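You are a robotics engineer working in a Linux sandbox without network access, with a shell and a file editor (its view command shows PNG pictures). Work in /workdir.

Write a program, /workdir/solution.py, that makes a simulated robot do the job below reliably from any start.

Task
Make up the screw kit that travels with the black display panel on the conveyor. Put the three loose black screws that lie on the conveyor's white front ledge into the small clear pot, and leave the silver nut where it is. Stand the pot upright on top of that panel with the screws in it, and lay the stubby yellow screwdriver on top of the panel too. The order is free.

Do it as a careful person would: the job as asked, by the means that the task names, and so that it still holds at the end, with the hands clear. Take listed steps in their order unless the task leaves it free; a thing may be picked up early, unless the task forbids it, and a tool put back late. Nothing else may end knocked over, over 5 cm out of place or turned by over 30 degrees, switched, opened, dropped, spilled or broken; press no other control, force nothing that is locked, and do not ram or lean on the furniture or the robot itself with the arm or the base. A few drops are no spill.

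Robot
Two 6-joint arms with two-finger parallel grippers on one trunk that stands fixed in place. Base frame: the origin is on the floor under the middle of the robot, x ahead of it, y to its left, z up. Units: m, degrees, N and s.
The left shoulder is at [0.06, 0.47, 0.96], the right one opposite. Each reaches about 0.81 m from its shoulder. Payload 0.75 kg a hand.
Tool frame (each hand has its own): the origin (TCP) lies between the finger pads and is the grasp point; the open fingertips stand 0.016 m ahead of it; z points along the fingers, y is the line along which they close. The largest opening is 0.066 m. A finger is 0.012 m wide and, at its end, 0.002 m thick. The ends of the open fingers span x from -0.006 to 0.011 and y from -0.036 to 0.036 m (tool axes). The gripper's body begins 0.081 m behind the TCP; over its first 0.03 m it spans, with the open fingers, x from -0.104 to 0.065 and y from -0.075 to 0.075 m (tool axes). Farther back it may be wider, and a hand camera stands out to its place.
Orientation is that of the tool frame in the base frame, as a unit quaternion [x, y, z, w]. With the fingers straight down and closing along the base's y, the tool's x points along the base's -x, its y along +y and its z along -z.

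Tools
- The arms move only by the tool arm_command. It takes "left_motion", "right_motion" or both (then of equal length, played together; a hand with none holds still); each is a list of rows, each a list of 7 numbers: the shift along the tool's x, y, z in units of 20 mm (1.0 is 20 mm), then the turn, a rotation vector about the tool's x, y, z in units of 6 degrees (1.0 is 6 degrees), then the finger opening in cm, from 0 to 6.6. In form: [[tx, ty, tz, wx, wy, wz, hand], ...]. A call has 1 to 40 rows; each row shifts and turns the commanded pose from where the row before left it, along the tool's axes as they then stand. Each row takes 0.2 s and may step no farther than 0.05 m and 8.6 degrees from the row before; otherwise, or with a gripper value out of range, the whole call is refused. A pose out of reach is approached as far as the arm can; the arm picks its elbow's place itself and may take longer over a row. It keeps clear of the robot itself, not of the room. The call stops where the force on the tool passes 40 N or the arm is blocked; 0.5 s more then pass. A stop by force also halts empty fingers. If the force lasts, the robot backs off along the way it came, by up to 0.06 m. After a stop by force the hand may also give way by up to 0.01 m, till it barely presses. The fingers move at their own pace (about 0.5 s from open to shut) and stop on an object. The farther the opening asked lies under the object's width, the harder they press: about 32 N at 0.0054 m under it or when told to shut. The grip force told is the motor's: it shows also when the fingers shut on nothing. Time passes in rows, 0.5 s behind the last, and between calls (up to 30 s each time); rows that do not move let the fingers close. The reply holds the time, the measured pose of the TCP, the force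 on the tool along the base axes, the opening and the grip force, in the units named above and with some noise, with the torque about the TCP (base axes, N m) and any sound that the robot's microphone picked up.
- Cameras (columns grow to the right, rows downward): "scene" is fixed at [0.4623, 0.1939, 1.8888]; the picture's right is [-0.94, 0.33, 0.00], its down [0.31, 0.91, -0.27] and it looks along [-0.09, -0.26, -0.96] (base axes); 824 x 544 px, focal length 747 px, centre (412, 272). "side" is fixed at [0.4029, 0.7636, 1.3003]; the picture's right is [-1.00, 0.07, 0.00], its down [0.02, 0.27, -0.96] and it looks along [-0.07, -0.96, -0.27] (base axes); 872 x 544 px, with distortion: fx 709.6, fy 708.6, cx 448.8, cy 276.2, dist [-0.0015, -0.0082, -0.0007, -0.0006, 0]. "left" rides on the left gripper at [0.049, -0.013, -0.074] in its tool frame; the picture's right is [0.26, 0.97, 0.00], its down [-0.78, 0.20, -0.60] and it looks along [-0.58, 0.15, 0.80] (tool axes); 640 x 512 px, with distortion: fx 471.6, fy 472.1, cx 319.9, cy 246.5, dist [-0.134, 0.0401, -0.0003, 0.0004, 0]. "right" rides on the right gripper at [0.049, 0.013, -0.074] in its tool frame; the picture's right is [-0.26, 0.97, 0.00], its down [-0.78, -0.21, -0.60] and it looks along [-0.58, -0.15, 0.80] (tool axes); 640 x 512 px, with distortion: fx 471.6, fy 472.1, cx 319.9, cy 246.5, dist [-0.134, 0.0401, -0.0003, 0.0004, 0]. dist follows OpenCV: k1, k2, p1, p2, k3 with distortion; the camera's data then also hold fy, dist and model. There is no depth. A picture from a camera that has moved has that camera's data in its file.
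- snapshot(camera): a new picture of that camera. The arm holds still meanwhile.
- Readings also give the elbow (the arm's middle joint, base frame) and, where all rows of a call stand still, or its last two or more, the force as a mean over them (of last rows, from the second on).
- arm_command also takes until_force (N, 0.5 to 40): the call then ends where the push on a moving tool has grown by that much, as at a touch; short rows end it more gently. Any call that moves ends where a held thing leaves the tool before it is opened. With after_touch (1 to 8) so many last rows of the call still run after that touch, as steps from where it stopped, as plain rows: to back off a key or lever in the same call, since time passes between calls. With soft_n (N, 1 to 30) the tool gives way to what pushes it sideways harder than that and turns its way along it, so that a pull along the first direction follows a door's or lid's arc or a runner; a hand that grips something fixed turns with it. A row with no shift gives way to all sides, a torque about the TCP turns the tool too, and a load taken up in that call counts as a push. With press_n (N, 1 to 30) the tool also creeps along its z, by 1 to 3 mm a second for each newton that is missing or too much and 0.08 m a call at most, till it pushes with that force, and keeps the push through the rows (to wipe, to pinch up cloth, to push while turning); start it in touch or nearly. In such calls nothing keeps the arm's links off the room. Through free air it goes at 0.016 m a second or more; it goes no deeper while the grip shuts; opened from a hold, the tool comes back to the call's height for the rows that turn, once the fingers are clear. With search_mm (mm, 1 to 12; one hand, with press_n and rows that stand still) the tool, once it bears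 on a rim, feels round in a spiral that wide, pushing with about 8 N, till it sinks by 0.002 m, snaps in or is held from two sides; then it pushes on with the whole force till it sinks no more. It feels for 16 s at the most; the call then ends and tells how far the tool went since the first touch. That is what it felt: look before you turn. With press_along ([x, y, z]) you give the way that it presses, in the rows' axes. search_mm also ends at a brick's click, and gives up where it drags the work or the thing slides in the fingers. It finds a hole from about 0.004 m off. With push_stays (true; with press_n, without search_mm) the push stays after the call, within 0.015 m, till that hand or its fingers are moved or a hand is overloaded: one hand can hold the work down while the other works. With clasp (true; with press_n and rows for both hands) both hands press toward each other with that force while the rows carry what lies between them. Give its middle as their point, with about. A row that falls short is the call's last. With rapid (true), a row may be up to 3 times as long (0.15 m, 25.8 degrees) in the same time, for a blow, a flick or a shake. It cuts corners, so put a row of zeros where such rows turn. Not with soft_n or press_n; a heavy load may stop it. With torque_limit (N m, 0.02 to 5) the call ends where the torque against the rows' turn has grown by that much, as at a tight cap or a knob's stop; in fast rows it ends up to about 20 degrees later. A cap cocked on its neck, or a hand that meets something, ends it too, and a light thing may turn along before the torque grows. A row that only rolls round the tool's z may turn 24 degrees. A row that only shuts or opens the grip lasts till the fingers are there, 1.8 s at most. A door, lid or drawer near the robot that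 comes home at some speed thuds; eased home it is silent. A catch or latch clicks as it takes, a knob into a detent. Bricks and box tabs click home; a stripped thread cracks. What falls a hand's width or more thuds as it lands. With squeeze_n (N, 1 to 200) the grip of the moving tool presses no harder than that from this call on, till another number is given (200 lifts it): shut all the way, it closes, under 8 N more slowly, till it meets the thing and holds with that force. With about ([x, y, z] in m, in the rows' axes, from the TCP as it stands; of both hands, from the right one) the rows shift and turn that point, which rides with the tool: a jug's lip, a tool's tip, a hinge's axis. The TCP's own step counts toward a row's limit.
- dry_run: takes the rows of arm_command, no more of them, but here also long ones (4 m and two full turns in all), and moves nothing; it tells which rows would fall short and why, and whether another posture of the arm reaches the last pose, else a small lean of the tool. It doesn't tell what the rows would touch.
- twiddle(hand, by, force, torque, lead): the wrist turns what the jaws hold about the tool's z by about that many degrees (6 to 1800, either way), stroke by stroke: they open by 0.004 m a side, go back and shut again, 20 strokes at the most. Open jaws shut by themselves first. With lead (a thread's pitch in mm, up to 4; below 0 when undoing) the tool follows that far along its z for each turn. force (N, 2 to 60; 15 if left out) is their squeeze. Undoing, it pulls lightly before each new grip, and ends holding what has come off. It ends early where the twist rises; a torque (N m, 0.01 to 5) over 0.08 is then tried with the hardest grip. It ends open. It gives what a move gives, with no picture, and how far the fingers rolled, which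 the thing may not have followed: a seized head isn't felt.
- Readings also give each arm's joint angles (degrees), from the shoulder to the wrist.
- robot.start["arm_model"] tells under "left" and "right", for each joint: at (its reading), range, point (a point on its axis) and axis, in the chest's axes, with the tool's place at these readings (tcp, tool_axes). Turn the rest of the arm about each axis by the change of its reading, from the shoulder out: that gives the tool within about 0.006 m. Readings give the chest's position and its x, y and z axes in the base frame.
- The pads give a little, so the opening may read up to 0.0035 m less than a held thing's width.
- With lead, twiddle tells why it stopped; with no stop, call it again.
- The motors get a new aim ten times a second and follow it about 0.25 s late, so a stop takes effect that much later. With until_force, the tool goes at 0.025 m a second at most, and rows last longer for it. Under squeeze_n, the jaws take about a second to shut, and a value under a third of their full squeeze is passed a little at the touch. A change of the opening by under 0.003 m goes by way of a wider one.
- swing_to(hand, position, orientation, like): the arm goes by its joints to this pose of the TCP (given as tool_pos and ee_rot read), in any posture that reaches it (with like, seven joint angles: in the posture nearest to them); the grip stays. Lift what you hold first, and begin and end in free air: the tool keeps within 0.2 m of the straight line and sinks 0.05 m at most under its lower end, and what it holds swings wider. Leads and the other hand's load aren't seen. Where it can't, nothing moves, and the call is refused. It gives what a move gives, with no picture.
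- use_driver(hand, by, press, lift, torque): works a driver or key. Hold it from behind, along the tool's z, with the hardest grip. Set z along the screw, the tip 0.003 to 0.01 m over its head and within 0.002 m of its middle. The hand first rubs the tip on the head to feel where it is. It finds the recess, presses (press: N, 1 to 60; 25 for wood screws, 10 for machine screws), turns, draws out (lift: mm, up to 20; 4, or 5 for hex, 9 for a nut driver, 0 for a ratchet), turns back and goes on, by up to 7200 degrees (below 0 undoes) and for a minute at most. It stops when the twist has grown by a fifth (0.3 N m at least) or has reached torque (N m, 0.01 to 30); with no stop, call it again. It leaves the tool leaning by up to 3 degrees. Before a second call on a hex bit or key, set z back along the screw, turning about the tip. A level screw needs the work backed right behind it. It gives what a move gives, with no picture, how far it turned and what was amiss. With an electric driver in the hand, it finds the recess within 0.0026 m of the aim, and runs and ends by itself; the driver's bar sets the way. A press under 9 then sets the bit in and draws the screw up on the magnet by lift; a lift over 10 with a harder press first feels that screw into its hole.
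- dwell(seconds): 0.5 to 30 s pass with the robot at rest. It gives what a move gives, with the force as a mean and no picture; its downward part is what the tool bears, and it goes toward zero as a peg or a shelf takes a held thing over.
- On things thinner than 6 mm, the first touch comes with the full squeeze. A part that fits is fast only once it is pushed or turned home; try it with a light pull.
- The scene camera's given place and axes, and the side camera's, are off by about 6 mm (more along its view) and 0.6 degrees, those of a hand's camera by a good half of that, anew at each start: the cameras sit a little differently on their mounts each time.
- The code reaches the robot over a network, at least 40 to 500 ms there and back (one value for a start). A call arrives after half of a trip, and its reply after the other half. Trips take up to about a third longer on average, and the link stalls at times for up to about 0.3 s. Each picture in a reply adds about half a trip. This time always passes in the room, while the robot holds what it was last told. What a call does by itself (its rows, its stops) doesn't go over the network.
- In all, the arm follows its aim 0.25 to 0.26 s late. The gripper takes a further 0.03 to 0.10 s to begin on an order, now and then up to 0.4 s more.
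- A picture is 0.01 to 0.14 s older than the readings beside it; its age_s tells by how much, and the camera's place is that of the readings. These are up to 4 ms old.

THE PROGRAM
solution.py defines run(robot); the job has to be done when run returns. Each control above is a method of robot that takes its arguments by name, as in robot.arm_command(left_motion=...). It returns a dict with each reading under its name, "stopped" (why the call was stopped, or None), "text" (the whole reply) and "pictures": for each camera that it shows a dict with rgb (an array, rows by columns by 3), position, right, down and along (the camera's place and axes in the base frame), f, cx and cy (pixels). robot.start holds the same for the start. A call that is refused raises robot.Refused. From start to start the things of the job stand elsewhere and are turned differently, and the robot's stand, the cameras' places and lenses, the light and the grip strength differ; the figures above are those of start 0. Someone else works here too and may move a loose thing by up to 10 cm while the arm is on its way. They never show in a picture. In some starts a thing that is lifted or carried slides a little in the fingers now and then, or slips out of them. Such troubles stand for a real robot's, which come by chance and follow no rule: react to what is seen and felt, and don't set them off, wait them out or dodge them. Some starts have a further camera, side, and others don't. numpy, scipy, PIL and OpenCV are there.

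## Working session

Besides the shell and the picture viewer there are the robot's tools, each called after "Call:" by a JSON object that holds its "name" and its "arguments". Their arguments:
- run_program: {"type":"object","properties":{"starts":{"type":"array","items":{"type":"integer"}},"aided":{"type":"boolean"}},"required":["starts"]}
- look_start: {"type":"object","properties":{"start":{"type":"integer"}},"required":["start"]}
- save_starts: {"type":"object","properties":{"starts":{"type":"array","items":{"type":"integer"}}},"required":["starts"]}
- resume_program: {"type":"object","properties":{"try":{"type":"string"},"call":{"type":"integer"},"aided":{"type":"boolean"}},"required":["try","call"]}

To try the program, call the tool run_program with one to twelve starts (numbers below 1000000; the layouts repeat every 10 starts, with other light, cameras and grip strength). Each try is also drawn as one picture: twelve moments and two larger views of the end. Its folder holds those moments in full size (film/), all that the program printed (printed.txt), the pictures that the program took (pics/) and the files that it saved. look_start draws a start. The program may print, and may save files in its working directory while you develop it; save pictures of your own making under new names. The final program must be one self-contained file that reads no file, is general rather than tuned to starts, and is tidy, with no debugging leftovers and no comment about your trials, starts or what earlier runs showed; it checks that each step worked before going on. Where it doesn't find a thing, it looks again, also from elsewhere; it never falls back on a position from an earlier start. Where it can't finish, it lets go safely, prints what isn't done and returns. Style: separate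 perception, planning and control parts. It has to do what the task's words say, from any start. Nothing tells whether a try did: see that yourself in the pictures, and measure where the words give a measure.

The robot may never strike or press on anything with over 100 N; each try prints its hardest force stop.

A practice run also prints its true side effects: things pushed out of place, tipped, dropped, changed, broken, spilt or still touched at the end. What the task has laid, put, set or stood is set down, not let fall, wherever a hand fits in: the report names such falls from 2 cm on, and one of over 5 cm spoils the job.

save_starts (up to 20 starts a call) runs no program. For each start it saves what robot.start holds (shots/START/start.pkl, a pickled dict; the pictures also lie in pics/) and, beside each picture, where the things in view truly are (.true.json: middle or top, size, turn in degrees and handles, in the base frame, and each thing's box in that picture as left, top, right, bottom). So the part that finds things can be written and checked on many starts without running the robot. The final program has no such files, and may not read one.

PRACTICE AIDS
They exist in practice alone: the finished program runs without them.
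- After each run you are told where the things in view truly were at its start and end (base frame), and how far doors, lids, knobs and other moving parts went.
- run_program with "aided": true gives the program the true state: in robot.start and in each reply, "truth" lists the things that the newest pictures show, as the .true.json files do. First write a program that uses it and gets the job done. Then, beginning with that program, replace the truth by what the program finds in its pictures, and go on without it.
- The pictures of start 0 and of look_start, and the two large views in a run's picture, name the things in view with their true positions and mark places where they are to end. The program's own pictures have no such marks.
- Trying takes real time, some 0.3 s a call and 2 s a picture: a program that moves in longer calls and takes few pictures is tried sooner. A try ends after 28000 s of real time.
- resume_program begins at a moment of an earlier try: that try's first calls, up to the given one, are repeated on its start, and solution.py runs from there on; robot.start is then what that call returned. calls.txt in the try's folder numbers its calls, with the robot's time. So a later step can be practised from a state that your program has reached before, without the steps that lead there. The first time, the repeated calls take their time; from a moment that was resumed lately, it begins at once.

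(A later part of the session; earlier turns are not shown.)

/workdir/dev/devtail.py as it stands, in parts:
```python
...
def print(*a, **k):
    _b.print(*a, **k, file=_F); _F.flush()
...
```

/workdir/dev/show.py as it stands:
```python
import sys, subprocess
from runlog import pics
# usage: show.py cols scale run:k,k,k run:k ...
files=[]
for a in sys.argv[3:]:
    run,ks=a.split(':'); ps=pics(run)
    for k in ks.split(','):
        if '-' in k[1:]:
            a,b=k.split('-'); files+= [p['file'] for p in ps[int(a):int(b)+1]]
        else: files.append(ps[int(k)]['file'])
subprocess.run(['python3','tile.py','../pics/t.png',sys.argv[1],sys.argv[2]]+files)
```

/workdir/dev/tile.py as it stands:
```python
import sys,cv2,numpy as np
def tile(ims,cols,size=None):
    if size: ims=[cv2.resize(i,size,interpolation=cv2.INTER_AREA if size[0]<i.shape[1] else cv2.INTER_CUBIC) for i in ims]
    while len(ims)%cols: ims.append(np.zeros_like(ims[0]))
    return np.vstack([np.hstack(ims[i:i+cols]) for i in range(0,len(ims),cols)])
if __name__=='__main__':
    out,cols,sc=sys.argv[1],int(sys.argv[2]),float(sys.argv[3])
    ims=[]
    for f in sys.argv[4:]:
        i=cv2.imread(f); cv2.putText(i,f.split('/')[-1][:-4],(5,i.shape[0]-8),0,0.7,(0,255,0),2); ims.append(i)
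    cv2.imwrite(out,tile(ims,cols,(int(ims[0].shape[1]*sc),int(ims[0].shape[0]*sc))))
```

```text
truly, parts that move: front panel screw turns from 0 (shut) to 1440 (open) degrees: 1440 at the start, 1440 to 1440 on the way, 1440 at the end; conveyor roller turns from 0 (shut) to 360 (open) degrees: -0 at the start, -0 to -0 on the way, -0 at the end; conveyor roller turns from 0 (shut) to 360 (open) degrees: -0 at the start, -0 to -0 on the way, -0 at the end; conveyor roller turns from 0 (shut) to 360 (open) degrees: 0 at the start, 0 to 0 on the way, 0 at the end; conveyor roller turns from 0 (shut) to 360 (open) degrees: -0 at the start, -0 to -0 on the way, -0 at the end; conveyor roller turns from 0 (shut) to 360 (open) degrees: 0 at the start, -0.1 to 0 on the way, -0.1 at the end; conveyor roller turns from 0 (shut) to 360 (open) degrees: 0 at the start, 0 to 0 on the way, 0 at the end; conveyor roller turns from 0 (shut) to 360 (open) degrees: 0 at the start, 0 to 0 on the way, 0 at the end
Done: the pot with the screws and the screwdriver are on the panel

start 143: the program ran to its end; ended at 299 s after 192 calls; force stops 0; side effects: none; picture: runs/022_start143/film.png
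truly, at the start (base frame, m): black screw middle [0.323, -0.128, 0.903], turned -90.0 degrees; small pot middle [0.305, -0.071, 0.915], turned -46.0 degrees; black screw middle [0.323, 0.008, 0.903], turned -90.0 degrees; black screw middle [0.303, 0.082, 0.903], turned -90.0 degrees; display panel middle [0.512, 0.019, 1.011], turned -90.0 degrees; stubby screwdriver middle [0.314, 0.254, 0.916], turned -155.0 degrees; front panel screw middle [0.442, -0.026, 1.022], turned to 1440.0 degrees (shut 0.0, open 1440.0); conveyor roller middle [0.391, -0.455, 0.881], turned to 0.0 degrees (shut 0.0, open 360.0); conveyor roller middle [0.391, -0.506, 0.881], turned to -0.0 degrees (shut 0.0, open 360.0); conveyor roller middle [0.391, -0.404, 0.881], turned to 0.0 degrees (shut 0.0, open 360.0); conveyor roller middle [0.391, -0.556, 0.881], turned to -0.0 degrees (shut 0.0, open 360.0); conveyor roller middle [0.391, -0.353, 0.881], turned to 0.0 degrees (shut 0.0, open 360.0); conveyor roller middle [0.391, 0.104, 0.881], turned to 0.0 degrees (shut 0.0, open 360.0); conveyor roller middle [0.391, 0.155, 0.881], turned to 0.0 degrees (shut 0.0, open 360.0); conveyor roller middle [0.391, -0.607, 0.881], turned to -0.0 degrees (shut 0.0, open 360.0); conveyor roller middle [0.391, 0.053, 0.881], turned to 0.0 degrees (shut 0.0, open 360.0)
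truly, at the end (base frame, m): black screw middle [0.494, 0.094, 1.032], turned -13.0 degrees; small pot middle [0.491, 0.098, 1.035], turned -14.0 degrees; black screw middle [0.488, 0.099, 1.027], turned -53.0 degrees; black screw middle [0.493, 0.098, 1.031], turned 131.0 degrees; display panel middle [0.512, 0.019, 1.011], turned -90.0 degrees; stubby screwdriver middle [0.492, 0.186, 1.036], turned 170.0 degrees; steel nut middle [0.313, 0.32, 0.903], turned -90.0 degrees; conveyor roller middle [0.391, 0.46, 0.881], turned to 0.0 degrees (shut 0.0, open 360.0); conveyor roller middle [0.391, -0.455, 0.881], turned to 0.0 degrees (shut 0.0, open 360.0); conveyor roller middle [0.391, -0.506, 0.881], turned to -0.0 degrees (shut 0.0, open 360.0); conveyor roller middle [0.391, 0.51, 0.881], turned to 0.0 degrees (shut 0.0, open 360.0); conveyor roller middle [0.391, 0.409, 0.881], turned to 0.0 degrees (shut 0.0, open 360.0); conveyor roller middle [0.391, -0.404, 0.881], turned to 0.0 degrees (shut 0.0, open 360.0); conveyor roller middle [0.391, -0.556, 0.881], turned to -0.0 degrees (shut 0.0, open 360.0); conveyor roller middle [0.391, 0.358, 0.881], turned to 0.0 degrees (shut 0.0, open 360.0); conveyor roller middle [0.391, -0.353, 0.881], turned to 0.0 degrees (shut 0.0, open 360.0)
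truly, parts that move: front panel screw turns from 0 (shut) to 1440 (open) degrees: 1440 at the start, 1440 to 1440 on the way, 1440 at the end; conveyor roller turns from 0 (shut) to 360 (open) degrees: 0 at the start, 0 to 0 on the way, 0 at the end; conveyor roller turns from 0 (shut) to 360 (open) degrees: -0 at the start, -0 to -0 on the way, -0 at the end; conveyor roller turns from 0 (shut) to 360 (open) degrees: 0 at the start, 0 to 0 on the way, 0 at the end; conveyor roller turns from 0 (shut) to 360 (open) degrees: -0 at the start, -0 to -0 on the way, -0 at the end; conveyor roller turns from 0 (shut) to 360 (open) degrees: 0 at the start, 0 to 0 on the way, 0 at the end; conveyor roller turns from 0 (shut) to 360 (open) degrees: 0 at the start, 0 to 0 on the way, 0 at the end; conveyor roller turns from 0 (shut) to 360 (open) degrees: 0 at the start, 0 to 0 on the way, 0 at the end
Done: the pot with the screws and the screwdriver are on the panel

start 144: the program ran to its end; ended at 434 s after 253 calls; force stops 0; side effects: none; picture: runs/022_start144/film.png
truly, at the start (base frame, m): black screw middle [0.323, -0.128, 0.903], turned -90.0 degrees; small pot middle [0.329, -0.034, 0.915], turned -95.0 degrees; black screw middle [0.323, 0.008, 0.903], turned -90.0 degrees; black screw middle [0.303, 0.082, 0.903], turned -90.0 degrees; display panel middle [0.512, 0.019, 1.011], turned -90.0 degrees; stubby screwdriver middle [0.305, 0.159, 0.916], turned 145.0 degrees; front panel screw middle [0.442, -0.026, 1.022], turned to 1440.0 degrees (shut 0.0, open 1440.0); conveyor roller middle [0.391, 0.104, 0.881], turned to 0.0 degrees (shut 0.0, open 360.0); conveyor roller middle [0.391, 0.155, 0.881], turned to 0.0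 degrees (shut 0.0, open 360.0); conveyor roller middle [0.391, -0.099, 0.881], turned to 0.0 degrees (shut 0.0, open 360.0); conveyor roller middle [0.391, 0.053, 0.881], turned to 0.0 degrees (shut 0.0, open 360.0); conveyor roller middle [0.391, -0.15, 0.881], turned to 0.0 degrees (shut 0.0, open 360.0); conveyor roller middle [0.391, -0.048, 0.881], turned to 0.0 degrees (shut 0.0, open 360.0); conveyor roller middle [0.391, 0.206, 0.881], turned to 0.0 degrees (shut 0.0, open 360.0); conveyor roller middle [0.391, -0.201, 0.881], turned to 0.0 degrees (shut 0.0, open 360.0); conveyor roller middle [0.391, 0.002, 0.881], turned to 0.0 degrees (shut 0.0, open 360.0)
truly, at the end (base frame, m): black screw middle [0.493, 0.107, 1.027], turned -78.0 degrees; small pot middle [0.494, 0.103, 1.035], turned -63.0 degrees; black screw middle [0.497, 0.099, 1.032], turned -94.0 degrees; black screw middle [0.497, 0.106, 1.031], turned -149.0 degrees; display panel middle [0.512, 0.019, 1.011], turned -90.0 degrees; stubby screwdriver middle [0.512, 0.181, 1.034], turned -175.0 degrees; steel nut middle [0.313, 0.32, 0.903], turned -90.0 degrees; conveyor roller middle [0.391, 0.46, 0.881], turned to 0.0 degrees (shut 0.0, open 360.0); conveyor roller middle [0.391, 0.51, 0.881], turned to 0.0 degrees (shut 0.0, open 360.0); conveyor roller middle [0.391, -0.455, 0.881], turned to 0.0 degrees (shut 0.0, open 360.0); conveyor roller middle [0.391, 0.409, 0.881], turned to 0.0 degrees (shut 0.0, open 360.0); conveyor roller middle [0.391, -0.506, 0.881], turned to -0.0 degrees (shut 0.0, open 360.0); conveyor roller middle [0.391, -0.404, 0.881], turned to 0.0 degrees (shut 0.0, open 360.0); conveyor roller middle [0.391, 0.561, 0.881], turned to 0.0 degrees (shut 0.0,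 open 360.0); conveyor roller middle [0.391, 0.358, 0.881], turned to 0.0 degrees (shut 0.0, open 360.0); conveyor roller middle [0.391, -0.353, 0.881], turned to 0.0 degrees (shut 0.0, open 360.0)
truly, parts that move: front panel screw turns from 0 (shut) to 1440 (open) degrees: 1440 at the start, 1440 to 1440 on the way, 1440 at the end; conveyor roller turns from 0 (shut) to 360 (open) degrees: 0 at the start, -0.1 to 0 on the way, -0.1 at the end; conveyor roller turns from 0 (shut) to 360 (open) degrees: 0 at the start, -0.1 to 0 on the way, -0.1 at the end; conveyor roller turns from 0 (shut) to 360 (open) degrees: 0 at the start, 0 to 0 on the way, -0 at the end; conveyor roller turns from 0 (shut) to 360 (open) degrees: 0 at the start, -0.1 to 0 on the way, -0.1 at the end; conveyor roller turns from 0 (shut) to 360 (open) degrees: 0 at the start, 0 to 0 on the way, -0 at the end; conveyor roller turns from 0 (shut) to 360 (open) degrees: 0 at the start, -0.1 to 0 on the way, -0.1 at the end; conveyor roller turns from 0 (shut) to 360 (open) degrees: 0 at the start, 0 to 0 on the way, 0 at the end
Setback: the screwdriver is not seen where it was
Setback: the screwdriver is not held: the gap is 0 mm
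Setback: the left arm was stopped in row 1 (left hand): the held thing left the tool; the commanded pose is now the measured one
Done: the pot with the screws and the screwdriver are on the panel

start 145: the program ran to its end; ended at 392 s after 249 calls; force stops 0; side effects: none; picture: runs/022_start145/film.png
truly, at the start (base frame, m): black screw middle [0.373, -0.078, 0.903], turned -90.0 degrees; small pot middle [0.363, 0.006, 0.915], turned 40.0 degrees; black screw middle [0.373, 0.058, 0.903], turned -90.0 degrees; black screw middle [0.353, 0.132, 0.903], turned -90.0 degrees; display panel middle [0.562, 0.069, 1.011], turned -90.0 degrees; stubby screwdriver middle [0.339, 0.258, 0.916], turned -151.0 degrees; conveyor roller middle [0.441, -0.456, 0.881], turned to -0.0 degrees (shut 0.0, open 360.0); conveyor roller middle [0.441, -0.506, 0.881], turned to -0.0 degrees (shut 0.0, open 360.0); conveyor roller middle [0.441, -0.405, 0.881], turned to 0.0 degrees (shut 0.0, open 360.0); front panel screw middle [0.492, 0.024, 1.022], turned to 1440.0 degrees (shut 0.0, open 1440.0); conveyor roller middle [0.441, -0.557, 0.881], turned to -0.0 degrees (shut 0.0, open 360.0); steel nut middle [0.363, 0.37, 0.903], turned -90.0 degrees; conveyor roller middle [0.441, -0.354, 0.881], turned to 0.0 degrees (shut 0.0, open 360.0); conveyor roller middle [0.441, 0.205, 0.881], turned to 0.0 degrees (shut 0.0, open 360.0); conveyor roller middle [0.441, 0.256, 0.881], turned to 0.0 degrees (shut 0.0, open 360.0); conveyor roller middle [0.441, 0.154, 0.881], turned to 0.0 degrees (shut 0.0, open 360.0)
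truly, at the end (base frame, m): black screw middle [0.548, 0.153, 1.027], turned -63.0 degrees; small pot middle [0.547, 0.151, 1.035], turned 52.0 degrees; black screw middle [0.548, 0.157, 1.031], turned 95.0 degrees; black screw middle [0.549, 0.146, 1.03], turned -82.0 degrees; display panel middle [0.562, 0.072, 1.011], turned -90.0 degrees; stubby screwdriver middle [0.566, 0.254, 1.034], turned 25.0 degrees; steel nut middle [0.363, 0.37, 0.903], turned -90.0 degrees; conveyor roller middle [0.441, -0.456, 0.881], turned to -0.0 degrees (shut 0.0, open 360.0); conveyor roller middle [0.441, -0.506, 0.881], turned to -0.0 degrees (shut 0.0, open 360.0); conveyor roller middle [0.441, 0.408, 0.881], turned to 0.0 degrees (shut 0.0, open 360.0); conveyor roller middle [0.441, -0.405, 0.881], turned to 0.0 degrees (shut 0.0, open 360.0); conveyor roller middle [0.441, -0.557, 0.881], turned to -0.0 degrees (shut 0.0, open 360.0); conveyor roller middle [0.441, 0.357, 0.881], turned to 0.0 degrees (shut 0.0, open 360.0); conveyor roller middle [0.441, -0.354, 0.881], turned to 0.0 degrees (shut 0.0, open 360.0); conveyor roller middle [0.441, -0.608, 0.881], turned to -0.0 degrees (shut 0.0, open 360.0); conveyor roller middle [0.441, -0.303, 0.881], turned to 0.0 degrees (shut 0.0, open 360.0)
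truly, parts that move: conveyor roller turns from 0 (shut) to 360 (open) degrees: -0 at the start, -0 to -0 on the way, -0 at the end; conveyor roller turns from 0 (shut) to 360 (open) degrees: -0 at the start, -0 to -0 on the way, -0 at the end; conveyor roller turns from 0 (shut) to 360 (open) degrees: 0 at the start, 0 to 0 on the way, 0 at the end; front panel screw turns from 0 (shut) to 1440 (open) degrees: 1440 at the start, 1440 to 1440 on the way, 1440 at the end; conveyor roller turns from 0 (shut) to 360 (open) degrees: -0 at the start, -0 to -0 on the way, -0 at the end; conveyor roller turns from 0 (shut) to 360 (open) degrees: 0 at the start, 0 to 0 on the way, 0 at the end; conveyor roller turns from 0 (shut) to 360 (open) degrees: 0 at the start, -12.7 to 0 on the way, -12.7 at the end; conveyor roller turns from 0 (shut) to 360 (open) degrees: 0 at the start, 0 to 0 on the way, 0 at the end
Setback: the left arm was stopped in row 7 (left hand): the held thing left the tool; the commanded pose is now the measured one
Done: the pot with the screws and the screwdriver are on the panel

start 146: the program ran to its end; ended at 399 s after 231 calls; force stops 0; side effects: none; picture: runs/022_start146/film.png
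truly, at the start (base frame, m): black screw middle [0.373, -0.178, 0.903], turned -90.0 degrees; small pot middle [0.374, -0.108, 0.915], turned -23.0 degrees; black screw middle [0.373, -0.042, 0.903], turned -90.0 degrees; black screw middle [0.353, 0.032, 0.903], turned -90.0 degrees; display panel middle [0.562, -0.031, 1.011], turned -90.0 degrees; stubby screwdriver middle [0.354, 0.101, 0.916], turned 138.0 degrees; front panel screw middle [0.492, -0.076, 1.022], turned to 1440.0 degrees (shut 0.0, open 1440.0); conveyor roller middle [0.441, 0.46, 0.881], turned to 0.0 degrees (shut 0.0, open 360.0); conveyor roller middle [0.441, 0.511, 0.881], turned to 0.0 degrees (shut 0.0, open 360.0); conveyor roller middle [0.441, -0.2, 0.881], turned to 0.0 degrees (shut 0.0, open 360.0); conveyor roller middle [0.441, -0.149, 0.881], turned to 0.0 degrees (shut 0.0, open 360.0); conveyor roller middle [0.441, 0.41, 0.881], turned to 0.0 degrees (shut 0.0, open 360.0); conveyor roller middle [0.441, -0.251, 0.881], turned to 0.0 degrees (shut 0.0, open 360.0); conveyor roller middle [0.441, 0.562, 0.881], turned to 0.0 degrees (shut 0.0, open 360.0); conveyor roller middle [0.441, -0.098, 0.881], turned to 0.0 degrees (shut 0.0, open 360.0); steel nut middle [0.363, 0.27, 0.903], turned -90.0 degrees
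truly, at the end (base frame, m): black screw middle [0.548, 0.048, 1.027], turned 151.0 degrees; small pot middle [0.543, 0.049, 1.035], turned 16.0 degrees; black screw middle [0.54, 0.05, 1.027], turned -23.0 degrees; black screw middle [0.545, 0.049, 1.032], turned -108.0 degrees; display panel middle [0.562, -0.031, 1.011], turned -90.0 degrees; stubby screwdriver middle [0.557, 0.137, 1.036], turned 166.0 degrees; conveyor roller middle [0.441, -0.454, 0.881], turned to 0.0 degrees (shut 0.0, open 360.0); conveyor roller middle [0.441, -0.505, 0.881], turned to 0.0 degrees (shut 0.0, open 360.0); conveyor roller middle [0.441, -0.403, 0.881], turned to 0.0 degrees (shut 0.0, open 360.0); conveyor roller middle [0.441, -0.556, 0.881], turned to -0.0 degrees (shut 0.0, open 360.0); steel nut middle [0.363, 0.27, 0.903], turned -90.0 degrees; conveyor roller middle [0.441, -0.352, 0.881], turned to 0.0 degrees (shut 0.0, open 360.0); conveyor roller middle [0.441, -0.606, 0.881], turned to -0.0 degrees (shut 0.0, open 360.0); conveyor roller middle [0.441, 0.308, 0.881], turned to 0.0 degrees (shut 0.0, open 360.0); conveyor roller middle [0.441, -0.302, 0.881], turned to 0.0 degrees (shut 0.0, open 360.0); conveyor roller middle [0.441, -0.657, 0.881], turned to -0.0 degrees (shut 0.0, open 360.0)
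truly, parts that move: front panel screw turns from 0 (shut) to 1440 (open) degrees: 1440 at the start, 1440 to 1440 on the way, 1440 at the end; conveyor roller turns from 0 (shut) to 360 (open) degrees: 0 at the start, 0 to 0 on the way, 0 at the end; conveyor roller turns from 0 (shut) to 360 (open) degrees: 0 at the start, 0 to 0 on the way, 0 at the end; conveyor roller turns from 0 (shut) to 360 (open) degrees: 0 at the start, -0.7 to 0 on the way, -0.7 at the end; conveyor roller turns from 0 (shut) to 360 (open) degrees: 0 at the start, -0.7 to 0 on the way, -0.7 at the end; conveyor roller turns from 0 (shut) to 360 (open) degrees: 0 at the start, 0 to 0 on the way, 0 at the end; conveyor roller turns from 0 (shut) to 360 (open) degrees: 0 at the start, 0 to 0 on the way, 0 at the end; conveyor roller turns from 0 (shut) to 360 (open) degrees: 0 at the start, 0 to 0 on the way, 0 at the end
Setback: the right arm was stopped in row 2 (right hand): the held thing left the tool; the commanded pose is now the measured one
Done: the pot with the screws and the screwdriver are on the panel

start 147: the program ran to its end; ended at 283 s after 182 calls; force stops 0; side effects: none; picture: runs/022_start147/film.png
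truly, at the start (base frame, m): black screw middle [0.323, -0.128, 0.903], turned -90.0 degrees; small pot middle [0.301, -0.051, 0.915], turned 133.0 degrees; black screw middle [0.323, 0.008, 0.903], turned -90.0 degrees; black screw middle [0.303, 0.082, 0.903], turned -90.0 degrees; display panel middle [0.512, 0.019, 1.011], turned -90.0 degrees; stubby screwdriver middle [0.295, 0.247, 0.916], turned 48.0 degrees; front panel screw middle [0.442, -0.026, 1.022], turned to 1440.0 degrees (shut 0.0, open 1440.0); steel nut middle [0.313, 0.32, 0.903], turned -90.0 degrees; conveyor roller middle [0.391, 0.206, 0.881], turned to 0.0 degrees (shut 0.0, open 360.0); conveyor roller middle [0.391, 0.155, 0.881], turned to 0.0 degrees (shut 0.0, open 360.0); conveyor roller middle [0.391, 0.256, 0.881], turned to 0.0 degrees (shut 0.0, open 360.0); conveyor roller middle [0.391, -0.099, 0.881], turned to 0.0 degrees (shut 0.0, open 360.0); conveyor roller middle [0.391, 0.104, 0.881], turned to 0.0 degrees (shut 0.0, open 360.0); conveyor roller middle [0.391, -0.048, 0.881], turned to 0.0 degrees (shut 0.0, open 360.0); conveyor roller middle [0.391, -0.15, 0.881], turned to 0.0 degrees (shut 0.0, open 360.0); conveyor roller middle [0.391, 0.307, 0.881], turned to 0.0 degrees (shut 0.0, open 360.0)
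truly, at the end (base frame, m): black screw middle [0.486, 0.078, 1.032], turned -48.0 degrees; small pot middle [0.491, 0.074, 1.035], turned 163.0 degrees; black screw middle [0.489, 0.071, 1.027], turned -79.0 degrees; black screw middle [0.493, 0.075, 1.031], turned -81.0 degrees; display panel middle [0.512, 0.019, 1.011], turned -90.0 degrees; stubby screwdriver middle [0.502, 0.17, 1.036], turned 2.0 degrees; conveyor roller middle [0.391, -0.455, 0.881], turned to 0.0 degrees (shut 0.0, open 360.0); steel nut middle [0.313, 0.32, 0.903], turned -90.0 degrees; conveyor roller middle [0.391, -0.506, 0.881], turned to -0.0 degrees (shut 0.0, open 360.0); conveyor roller middle [0.391, 0.46, 0.881], turned to 0.0 degrees (shut 0.0, open 360.0); conveyor roller middle [0.391, -0.404, 0.881], turned to 0.0 degrees (shut 0.0, open 360.0); conveyor roller middle [0.391, 0.51, 0.881], turned to 0.0 degrees (shut 0.0, open 360.0); conveyor roller middle [0.391, 0.409, 0.881], turned to 0.0 degrees (shut 0.0, open 360.0); conveyor roller middle [0.391, -0.556, 0.881], turned to -0.0 degrees (shut 0.0, open 360.0); conveyor roller middle [0.391, 0.561, 0.881], turned to 0.0 degrees (shut 0.0, open 360.0); conveyor roller middle [0.391, -0.353, 0.881], turned to 0.0 degrees (shut 0.0, open 360.0)
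truly, parts that move: front panel screw turns from 0 (shut) to 1440 (open) degrees: 1440 at the start, 1440 to 1440 on the way, 1440 at the end; conveyor roller turns from 0 (shut) to 360 (open) degrees: 0 at the start, 0 to 0 on the way, 0 at the end; conveyor roller turns from 0 (shut) to 360 (open) degrees: 0 at the start, 0 to 0 on the way, -0 at the end; conveyor roller turns from 0 (shut) to 360 (open) degrees: 0 at the start, 0 to 0 on the way, 0 at the end; conveyor roller turns from 0 (shut) to 360 (open) degrees: 0 at the start, -0.2 to 0.5 on the way, 0.5 at the end; conveyor roller turns from 0 (shut) to 360 (open) degrees: 0 at the start, -0.2 to 0.5 on the way, 0.5 at the end; conveyor roller turns from 0 (shut) to 360 (open) degrees: 0 at the start, -0.2 to 0.5 on the way, 0.5 at the end; conveyor roller turns from 0 (shut) to 360 (open) degrees: 0 at the start, 0 to 0 on the way, -0 at the end
Done: the pot with the screws and the screwdriver are on the panel

start 148: the program ran to its end; ended at 312 s after 185 calls; force stops 0; side effects: none; picture: runs/022_start148/film.png
truly, at the start (base frame, m): black screw middle [0.323, -0.078, 0.903], turned -90.0 degrees; small pot middle [0.303, -0.029, 0.915], turned 135.0 degrees; black screw middle [0.323, 0.058, 0.903], turned -90.0 degrees; black screw middle [0.303, 0.132, 0.903], turned -90.0 degrees; display panel middle [0.512, 0.069, 1.011], turned -90.0 degrees; stubby screwdriver middle [0.294, 0.232, 0.916], turned 30.0 degrees; front panel screw middle [0.442, 0.024, 1.022], turned to 1440.0 degrees (shut 0.0, open 1440.0); conveyor roller middle [0.391, -0.456, 0.881], turned to -0.0 degrees (shut 0.0, open 360.0); conveyor roller middle [0.391, -0.506, 0.881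], turned to -0.0 degrees (shut 0.0, open 360.0); conveyor roller middle [0.391, -0.405, 0.881], turned to 0.0 degrees (shut 0.0, open 360.0); conveyor roller middle [0.391, -0.557, 0.881], turned to -0.0 degrees (shut 0.0, open 360.0); conveyor roller middle [0.391, 0.205, 0.881], turned to 0.0 degrees (shut 0.0, open 360.0); conveyor roller middle [0.391, 0.154, 0.881], turned to 0.0 degrees (shut 0.0, open 360.0); conveyor roller middle [0.391, 0.256, 0.881], turned to 0.0 degrees (shut 0.0, open 360.0); conveyor roller middle [0.391, -0.354, 0.881], turned to 0.0 degrees (shut 0.0, open 360.0); steel nut middle [0.313, 0.37, 0.903], turned -90.0 degrees
truly, at the end (base frame, m): black screw middle [0.491, 0.15, 1.027], turned -37.0 degrees; small pot middle [0.494, 0.149, 1.035], turned -180.0 degrees; black screw middle [0.493, 0.146, 1.032], turned -34.0 degrees; black screw middle [0.496, 0.15, 1.031], turned -96.0 degrees; display panel middle [0.512, 0.069, 1.011], turned -90.0 degrees; stubby screwdriver middle [0.493, 0.24, 1.036], turned 16.0 degrees; steel nut middle [0.313, 0.37, 0.903], turned -90.0 degrees; conveyor roller middle [0.391, 0.459, 0.881], turned to 0.0 degrees (shut 0.0, open 360.0); conveyor roller middle [0.391, 0.51, 0.881], turned to 0.0 degrees (shut 0.0, open 360.0); conveyor roller middle [0.391, -0.456, 0.881], turned to -0.0 degrees (shut 0.0, open 360.0); conveyor roller middle [0.391, -0.506, 0.881], turned to -0.0 degrees (shut 0.0, open 360.0); conveyor roller middle [0.391, 0.408, 0.881], turned to 0.0 degrees (shut 0.0, open 360.0); conveyor roller middle [0.391, -0.405, 0.881], turned to 0.0 degrees (shut 0.0, open 360.0); conveyor roller middle [0.391, 0.56, 0.881], turned to 0.0 degrees (shut 0.0, open 360.0); conveyor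 roller middle [0.391, -0.557, 0.881], turned to -0.0 degrees (shut 0.0, open 360.0); conveyor roller middle [0.391, 0.357, 0.881], turned to 0.0 degrees (shut 0.0, open 360.0)
truly, parts that move: front panel screw turns from 0 (shut) to 1440 (open) degrees: 1440 at the start, 1440 to 1440 on the way, 1440 at the end; conveyor roller turns from 0 (shut) to 360 (open) degrees: -0 at the start, -0 to -0 on the way, -0 at the end; conveyor roller turns from 0 (shut) to 360 (open) degrees: -0 at the start, -0 to -0 on the way, -0 at the end; conveyor roller turns from 0 (shut) to 360 (open) degrees: 0 at the start, 0 to 0 on the way, 0 at the end; conveyor roller turns from 0 (shut) to 360 (open) degrees: -0 at the start, -0 to -0 on the way, -0 at the end; conveyor roller turns from 0 (shut) to 360 (open) degrees: 0 at the start, 0 to 0 on the way, 0 at the end; conveyor roller turns from 0 (shut) to 360 (open) degrees: 0 at the start, 0 to 0 on the way, 0 at the end; conveyor roller turns from 0 (shut) to 360 (open) degrees: 0 at the start, 0 to 0 on the way, 0 at the end
Done: the pot with the screws and the screwdriver are on the panel
```

```bash
cd /workdir; f=runs/022_start140/trace.txt; n=$(grep -n "^Setback" $f | head -1 | cut -d: -f1); sed -n "$((n-26)),$((n+5))p" $f | cut -c1-200; echo ==139; f=runs/022_start139/trace.txt;  n=$(grep -n "^Setback: the fingertips" $f | head -1 | cut -d: -f1); sed -n "$((n-52)),$((n))p" $f | grep -v "touch_down\|^#" | cut -c1-150 | tail -22
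```

```text
~  r t=138.1 to [ 0.3423 -0.0947  0.9803] by [-9.4 -1.5  3.7] err [-1.  -0.8  2.7] F [ 7.9 15.3  0.8] gap 0.0659
#  pic 17 right
> count_screws (job n=1 A=90) -> None 
~  r t=140.7 to [ 0.3258 -0.1166  1.1   ] by [-16.5 -21.9 116.6] err [-0.9  0.9 -0.7] F [ 1.1  0.  -8.4] gap 0.0659
~  r t=144.3 to [ 0.2598 -0.4699  1.1   ] by [ -65.1 -354.2    0.7] err [-2.7 -0.1  5.2] F [9.5 0.9 6.5] gap 0.0659
#  pic 18 scene
> map_scene () -> None (screwdriver[0.5787 0.1422 1.0375]@172/f1.0210, pot[ 0.3659 -0.0918  0.93  ]@0/f0.9000, screw[0.3648 0.0335 0.9035]@167/f0.9000, screw[ 0.3854 -0.174   0.9035]@14/f0.9000)
> choose_hand (.) -> (right, ([2.31 att[347.  12.   8.] [0.3555 0.0335 0.9174]], [0.08 att[330.   4.   0.] [ 0.3632 -0.0902  0.9388]])) 
~  r t=152.8 to [0.3749 0.0192 0.99  ] by [ 118.   489.2 -115. ] err [ 1.   0.5 -1.3] F [-13.2 -24.2  -8.4] gap 0.0659
#  pic 19 right
> look_closer (right, screw[0.3648 0.0335 0.9035]@167/f0.9000, att[347.  12.   8.]) -> screw[0.3585 0.0328 0.9035]@165/f0.9000 (screw[0.3585 0.0328 0.9035]@165/f0.9000, screwdriver[0.5724 0.1415 1.037
~  r t=156.0 to [0.3492 0.0332 0.9634] by [-28.1  12.8 -25.7] err [-0.  -0.9 -8. ] F [ 8.1 16.2  5.5] gap 0.0397
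~  r t=157.2 to [0.3492 0.0332 0.9634] by [0.  0.9 8. ] err [-0.7 -0.5 -0.5] F [ -9.2 -19.3  -5.2] gap 0.0397
#  pic 20 right
> see (right) -> screw[0.3559 0.0314 0.9035]@165/f0.9000 
~    set_fingers tcp [0.3484 0.0329 0.9632] F [-10.7 -23.8  -6.5] gap 0.0197
~  r t=160.1 to [0.3467 0.0317 0.9294] by [ -1.7  -1.2 -33.8] err [-0.2  0.1 -2.7] F [ 8.9 17.2  2.8] gap 0.0197
#  pic 21 right
> see (right) -> screw[0.3562 0.0308 0.9035]@166/f0.9000 
~  r t=161.5 to [0.348  0.0325 0.9214] by [ 0.   0.  -5.8] err [-0.9  0.9 -2.4] F [ -6.9 -15.3  -2.3] gap 0.0197
~    touch_down tcp [0.3469 0.0332 0.9185] F [ -4.9 -11.4   0.1] gap 0.0197
~    touch_down tcp [0.3471 0.0337 0.918 ] F [1.6 2.2 4.6] gap 0.0197
~    touch_down tcp [0.347  0.0338 0.9177] F [1.6 0.9 3.3] gap 0.0197
#  pic 22 right
> see (right) -> screw[0.3563 0.0307 0.9038]@166/f0.9003 
~    set_fingers tcp [0.3467 0.033  0.9167] F [-10.3 -22.1  -3. ] gap 0.0
Setback: the screw is not held: the gap is 0 mm
~  r t=167.0 to [0.3467 0.033  0.9667] by [ 0.  0. 50.] err [0.7 1.  0.4] F [-12.4 -25.3  -7.6] gap 0.0
Setback: a pose is out of reach
Setback: a pose is out of reach
Setback: a pose is out of reach
Setback: a pose is out of reach
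==139
> choose_hand (.) -> (right, ([0.36 att[18. 12.  0.] [ 0.3176 -0.175   0.9162]], [0.07 att[15.  4.  0.] [ 0.299  -0.0931  0.9388]])) 
~  r t=121.2 to [ 0.3292 -0.1703  0.9901] by [  70.3  297.6 -109.9] err [ 1.1 -0.1  1.3] F [ -8.6 -11.1  -2.2] gap 0.0661
> look_closer (right, screw[ 0.3192 -0.1744  0.9035]@18/f0.9000, att[18. 12.  0.]) -> screw[ 0.3201 -0.1869  0.9035]@10/f0.9000 (pot[ 0.3091 -0.1047  
~  r t=124.6 to [ 0.3184 -0.1872  0.9622] by [-10.1 -15.4 -28.9] err [ 1.5  2.  -5.2] F [10.5 12.6  2.2] gap 0.0399
> see (right) -> screw[ 0.3221 -0.1869  0.9035]@9/f0.9000 
~    set_fingers tcp [ 0.3199 -0.1855  0.9571] F [ 8.7  9.9 -0.8] gap 0.0199
~  r t=127.9 to [ 0.3204 -0.1873  0.9282] by [  0.5  -1.8 -28.9] err [ 1.7 -2.5 -1.2] F [0.  2.3 7.1] gap 0.0199
~  r t=129.2 to [ 0.3204 -0.1873  0.9282] by [-1.7  2.5  1.2] err [-0.5  0.8  0.2] F [-6.1 -9.  -0.8] gap 0.0199
> see (right) -> screw[ 0.323  -0.1864  0.9035]@11/f0.9000 
~  r t=131.0 to [ 0.3213 -0.1867  0.9282] by [3.4 0.8 0.3] err [ 0.1 -0.1  0.3] F [-8.7 -8.4 -2.8] gap 0.0199
> see (right) -> screw[ 0.3229 -0.1864  0.9035]@11/f0.9000 
~  r t=132.9 to [ 0.3194 -0.1879  0.9202] by [ 0.  0. -8.] err [-0.1 -0.4 -0.2] F [2.  1.4 7.6] gap 0.0199
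> see (right) -> screw[ 0.3232 -0.1861  0.902 ]@8/f0.8985 
~  r t=140.4 to [ 0.3215 -0.1866  0.9267] by [ 3.9  2.7 12.3] err [0.2 0.1 0.6] F [-0.6  0.4 -9.2] gap 0.0199
> see (right) -> screw[ 0.3224 -0.1862  0.902 ]@11/f0.8985 
~  r t=142.3 to [ 0.3198 -0.1876  0.9187] by [ 0.   0.  -8.6] err [ 0.4 -0.2 -0.3] F [1.1 2.1 7.2] gap 0.0199
> see (right) -> screw[ 0.3233 -0.1861  0.9021]@8/f0.8986 
~  r t=148.6 to [ 0.3216 -0.1866  0.9268] by [ 3.2  2.5 12.3] err [ 0.2 -0.2  0.6] F [-1.2 -0.1 -8.8] gap 0.0199
> see (right) -> screw[ 0.3226 -0.1865  0.9021]@12/f0.8986 
~  r t=150.5 to [ 0.3197 -0.1882  0.9188] by [ 0.  0. -8.] err [ 0.1 -0.4  0.2] F [1.  2.6 6.7] gap 0.0199
> see (right) -> screw[ 0.3231 -0.1861  0.902 ]@8/f0.8985 
Setback: the fingertips do not come down beside the screw
```

```bash
cd /workdir; cat > dev/f3.py <<'E'
import re,glob,numpy as np
seqs={'screw':[],'big':[]}
for f in sorted(glob.glob('/workdir/runs/01[9]*/trace.txt')+glob.glob('/workdir/runs/02*/trace.txt')):
    cur=[]
    for l in open(f):
        m=re.match(r'~    touch_down tcp \[(.*?)\] F \[(.*?)\] gap ([\d.]+)',l)
        if m: cur.append((float(m.group(1).split()[2]),float(m.group(2).split()[2]),float(m.group(3))))
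        elif cur and 'TEXT' not in l:
            seqs['screw' if cur[0][2]<0.025 else 'big'].append((f.split('/')[-2],np.array(cur))); cur=[]
for k,v in seqs.items():
    v=[x for x in v if len(x[1])>2]
    F=np.array([c[-2,1] for _,c in v]); print(k,len(F),np.percentile(F,[0,2,5,10,25,50,90,100]).round(1))
    for n,c in sorted(v,key=lambda x:x[1][-2,1])[:7]: print('  ',n,(c[:,0]*1e3).round(1).tolist(),c[:,1].tolist())
E
python3 dev/f3.py; for r in 144 145 146 138; do echo == $r; grep -B2 "^Setback" runs/022_start$r/trace.txt | grep -v "TEXT\|pic\|^--" | cut -c1-130;  grep "map_scene" runs/022_start$r/trace.txt | sed 's/\/f[01].[0-9]*//g; s/ 0.9035//g; s/> map_scene () -> None//' | head -5 | cut -c1-200; done
```

```text
screw 114 [ 4.6  6.8 11.1 13.6 14.6 16.  18.6 20.9]
   022_start140 [918.5, 918.0, 917.7] [0.1, 4.6, 3.3]
   022_start136 [915.9, 916.0, 916.0] [4.4, 5.1, 0.8]
   021_start132 [920.2, 919.9, 919.6] [3.1, 6.1, 1.3]
   019_start120 [918.2, 916.4, 913.2, 913.2, 913.2, 913.2] [3.7, 6.2, 8.1, 10.8, 8.6, 8.8]
   020_start130 [918.6, 916.7, 914.5, 914.4, 914.4, 914.4] [4.9, 6.4, 4.1, 8.2, 9.7, 7.4]
   019_start101 [922.1, 919.2, 918.9, 918.9, 918.9] [2.0, 3.4, 8.3, 10.4, 8.4]
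   020_start130 [920.4, 917.5, 915.0, 913.2, 913.2, 913.2, 913.2] [6.3, 4.7, 5.6, 7.2, 7.3, 11.5, 8.1]
big 63 [ 5.9  6.   6.5  6.8  7.6  8.6 11.  14.6]
   020_start137 [1043.7, 1043.5, 1043.4, 1043.5] [5.4, 6.7, 5.9, -5.4]
   022_start140 [1041.2, 1038.2, 1037.1, 1034.6, 1034.6, 1034.7, 1034.6] [5.3, 4.2, 5.7, 4.9, 7.8, 5.9, -6.5]
   022_start147 [1044.4, 1039.8, 1039.6, 1039.6, 1039.4] [6.2, 5.0, 7.3, 6.4, -6.1]
   020_start135 [1040.1, 1040.0, 1039.6, 1039.6] [5.3, 4.1, 6.5, -4.7]
   019_start234 [1047.6, 1044.2, 1041.6, 1038.8, 1038.1, 1038.0, 1038.0] [5.4, 5.3, 6.7, 4.7, 7.5, 6.6, -6.9]
   022_start141 [1042.2, 1042.2, 1042.2] [7.0, 6.6, -7.1]
   022_start141 [1046.1, 1046.3, 1043.0, 1040.9, 1040.8, 1040.8, 1040.7] [7.8, 7.1, 6.5, 5.5, 7.9, 6.8, -6.0]
== 144
> see (left) -> None 
Setback: the screwdriver is not seen where it was
~  l t=72.1 to [0.3431 0.1021 0.9667] by [ 0.  0. 48.] err [ -1.6   1.6 -13.1] F [  0.3  -2.1 -10.3] gap 0.0351
~  l t=73.7 to [0.3431 0.1021 0.9667] by [ 1.6 -1.6 13.1] err [1.4 0.2 1.8] F [ 3.4 -4.5 -5.5] gap 0.0
Setback: the screwdriver is not held: the gap is 0 mm
Setback: the left arm was stopped in row 1 (left hand): the held thing left the tool; the commanded pose is now the measured one
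 (screwdriver[0.3244 0.1515 0.9165]@145, pot[ 0.3278 -0.0303  0.93  ]@0, screw[0.3027 0.0879]@169, screw[ 0.3199 -0.1234 ]@11, screw[0.3206 0.013 ]@-10)
 (screwdriver[0.3427 0.0968 0.9165]@150, pot[ 0.3279 -0.0302  0.93  ]@0, screw[0.3029 0.0879]@169, screw[ 0.3199 -0.1234 ]@10, screw[0.3206 0.013 ]@-10)
 (screwdriver[0.3354 0.0733 0.9165]@150, pot[ 0.3279 -0.0302  0.93  ]@0, screw[ 0.3199 -0.1234 ]@11, screw[0.3206 0.013 ]@-10)
 (screwdriver[0.54   0.1891 1.0375]@-177, pot[ 0.3278 -0.0302  0.93  ]@0, screw[0.2959 0.0906]@164, screw[ 0.3199 -0.1234 ]@11, screw[0.3207 0.0131]@-13)
 (screwdriver[0.54   0.1891 1.0375]@-177, pot[ 0.3276 -0.0331  0.93  ]@0, screw[0.2959 0.0906]@164, screw[0.3206 0.013 ]@-10)
== 145
~  l t=46.1 to [0.374  0.2317 0.9668] by [  8.5 -35.7  -2.8] err [ 0.4  1.5 -3.6] F [-7.5 12.8 -3.3] gap 0.0338
Setback: the left arm was stopped in row 7 (left hand): the held thing left the tool; the commanded pose is now the measured one
 (screwdriver[0.3654 0.2685 0.9165]@-150, pot[0.3667 0.0037 0.93  ]@0, screw[0.3583 0.13  ]@167, screw[ 0.3748 -0.0812 ]@14, screw[0.3761 0.0556]@-12)
 (screwdriver[0.3924 0.21   0.9165]@41, pot[0.3668 0.0037 0.93  ]@0, screw[0.3583 0.13  ]@167, screw[ 0.3748 -0.0812 ]@14, screw[0.3761 0.0556]@-13)
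 (pot[0.3666 0.0037 0.93  ]@0, screw[0.3583 0.13  ]@167, screw[ 0.3748 -0.0811 ]@14, screw[0.3761 0.0556]@-12)
 (pot[0.3659 0.     0.93  ]@0, screw[0.3583 0.13  ]@167, screw[0.3761 0.0556]@-12)
 (pot[0.3669 0.0011 0.93  ]@0, screw[0.3758 0.0556]@-13)
== 146
> take (screw[0.3529 0.0426 0.9035]@166/f0.9000, None) -> (right, screw[0.3568 0.0272 0.9022]@169/f0.8987, [1.92 att[347.   6.   8
Setback: the right arm was stopped in row 2 (right hand): the held thing left the tool; the commanded pose is now the measured one
 (screwdriver[0.3727 0.0925 0.9165]@134, pot[ 0.3717 -0.0961  0.93  ]@0, screw[0.3529 0.0427]@166, screw[ 0.3698 -0.1659 ]@15, screw[ 0.371  -0.0312 ]@-11)
 (screwdriver[0.5816 0.1377 1.0375]@162, pot[ 0.3717 -0.0961  0.93  ]@0, screw[0.3529 0.0426]@166, screw[ 0.3698 -0.1659 ]@16, screw[ 0.371  -0.0313 ]@-11)
 (screwdriver[0.5816 0.1378 1.0375]@162, pot[ 0.3747 -0.0964  0.93  ]@0, screw[0.3529 0.0426]@166, screw[ 0.3711 -0.0313 ]@-11)
 (screwdriver[0.5816 0.1378 1.0375]@162, pot[ 0.3746 -0.0964  0.93  ]@0, screw[0.3522 0.0384]@163, screw[ 0.371  -0.0313 ]@-11)
 (screwdriver[0.5816 0.1377 1.0375]@162, pot[ 0.3778 -0.0952  0.93  ]@0, screw[0.3522 0.0384]@163)
== 138
~  l t=131.3 to [0.31  0.139 0.991] by [  54.7 -329.9 -110.8] err [-1.1 -0.1  0.6] F [-10.3  11.9  -4.7] gap 0.066
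Setback: the screw is not seen where it was
 (screwdriver[0.2685 0.2347 0.9165]@30, pot[ 0.2977 -0.0153  0.93  ]@0, screw[0.3    0.1463]@168, screw[ 0.3184 -0.0652 ]@14, screw[0.3183 0.0715]@-13)
 (screwdriver[0.4695 0.2469 1.0375]@16, pot[ 0.2976 -0.0152  0.93  ]@0, screw[0.3    0.1463]@167, screw[ 0.3184 -0.0652 ]@15, screw[0.3183 0.0716]@-13)
 (screwdriver[0.4695 0.2469 1.0375]@16, pot[ 0.2974 -0.0153  0.93  ]@0, screw[0.3    0.1463]@168, screw[0.3183 0.0716]@-13)
 (screwdriver[0.4695 0.2469 1.0375]@16, pot[ 0.2975 -0.0154  0.93  ]@0, screw[0.3    0.1463]@167, screw[0.3183 0.0715]@-13)
 (screwdriver[0.4695 0.2469 1.0375]@16, pot[ 0.2976 -0.0166  0.93  ]@0, screw[0.3    0.1463]@167)
```

```bash
cd /workdir/dev; grep -B2 "^Setback" ../runs/022_start138/trace.txt | grep pic; grep -B1 "map_scene" ../runs/022_start145/trace.txt | grep pic | tr '\n' ' '; k=$(grep -B2 "^Setback" ../runs/022_start138/trace.txt | grep pic | awk '{print $3}'); j=$(grep -B1 "map_scene" ../runs/022_start145/trace.txt | grep pic | tail -1 | awk '{print $3}'); python3 show.py 2 1.0 022_start138:$k 022_start145:$j; cat runlog.py
```

```text
#  pic 18 left
#  pic 0 scene #  pic 6 scene #  pic 10 scene #  pic 23 scene #  pic 37 scene #  pic 47 scene #  pic 52 scene import pickle, glob, os, numpy as np
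from PIL import Image
import sol
def pics(run):
    log = pickle.load(open(f'/workdir/runs/{run}/log.pkl','rb'))
    files = sorted(f for f in glob.glob(f'/workdir/runs/{run}/pics/*.png') if not os.path.basename(f).startswith('000'))
    ps = [e for e in log if e['kind']=='pic']
    assert len(ps)==len(files), (len(ps), len(files))
    for e,f in zip(ps,files): e['file']=f
    return ps
def view(e):
    p = dict(e['pic']); p['rgb']=np.array(Image.open(e['file']).convert('RGB'))
    if 'origin' not in e: return sol.View(p)
    v = sol.View(p, e['origin'], e['axes'])
    for side in (1,-1): v.hide(e['tcp'] + sol.finger_corners(e['gap'], side) @ e['tool'].T)
    return v
```

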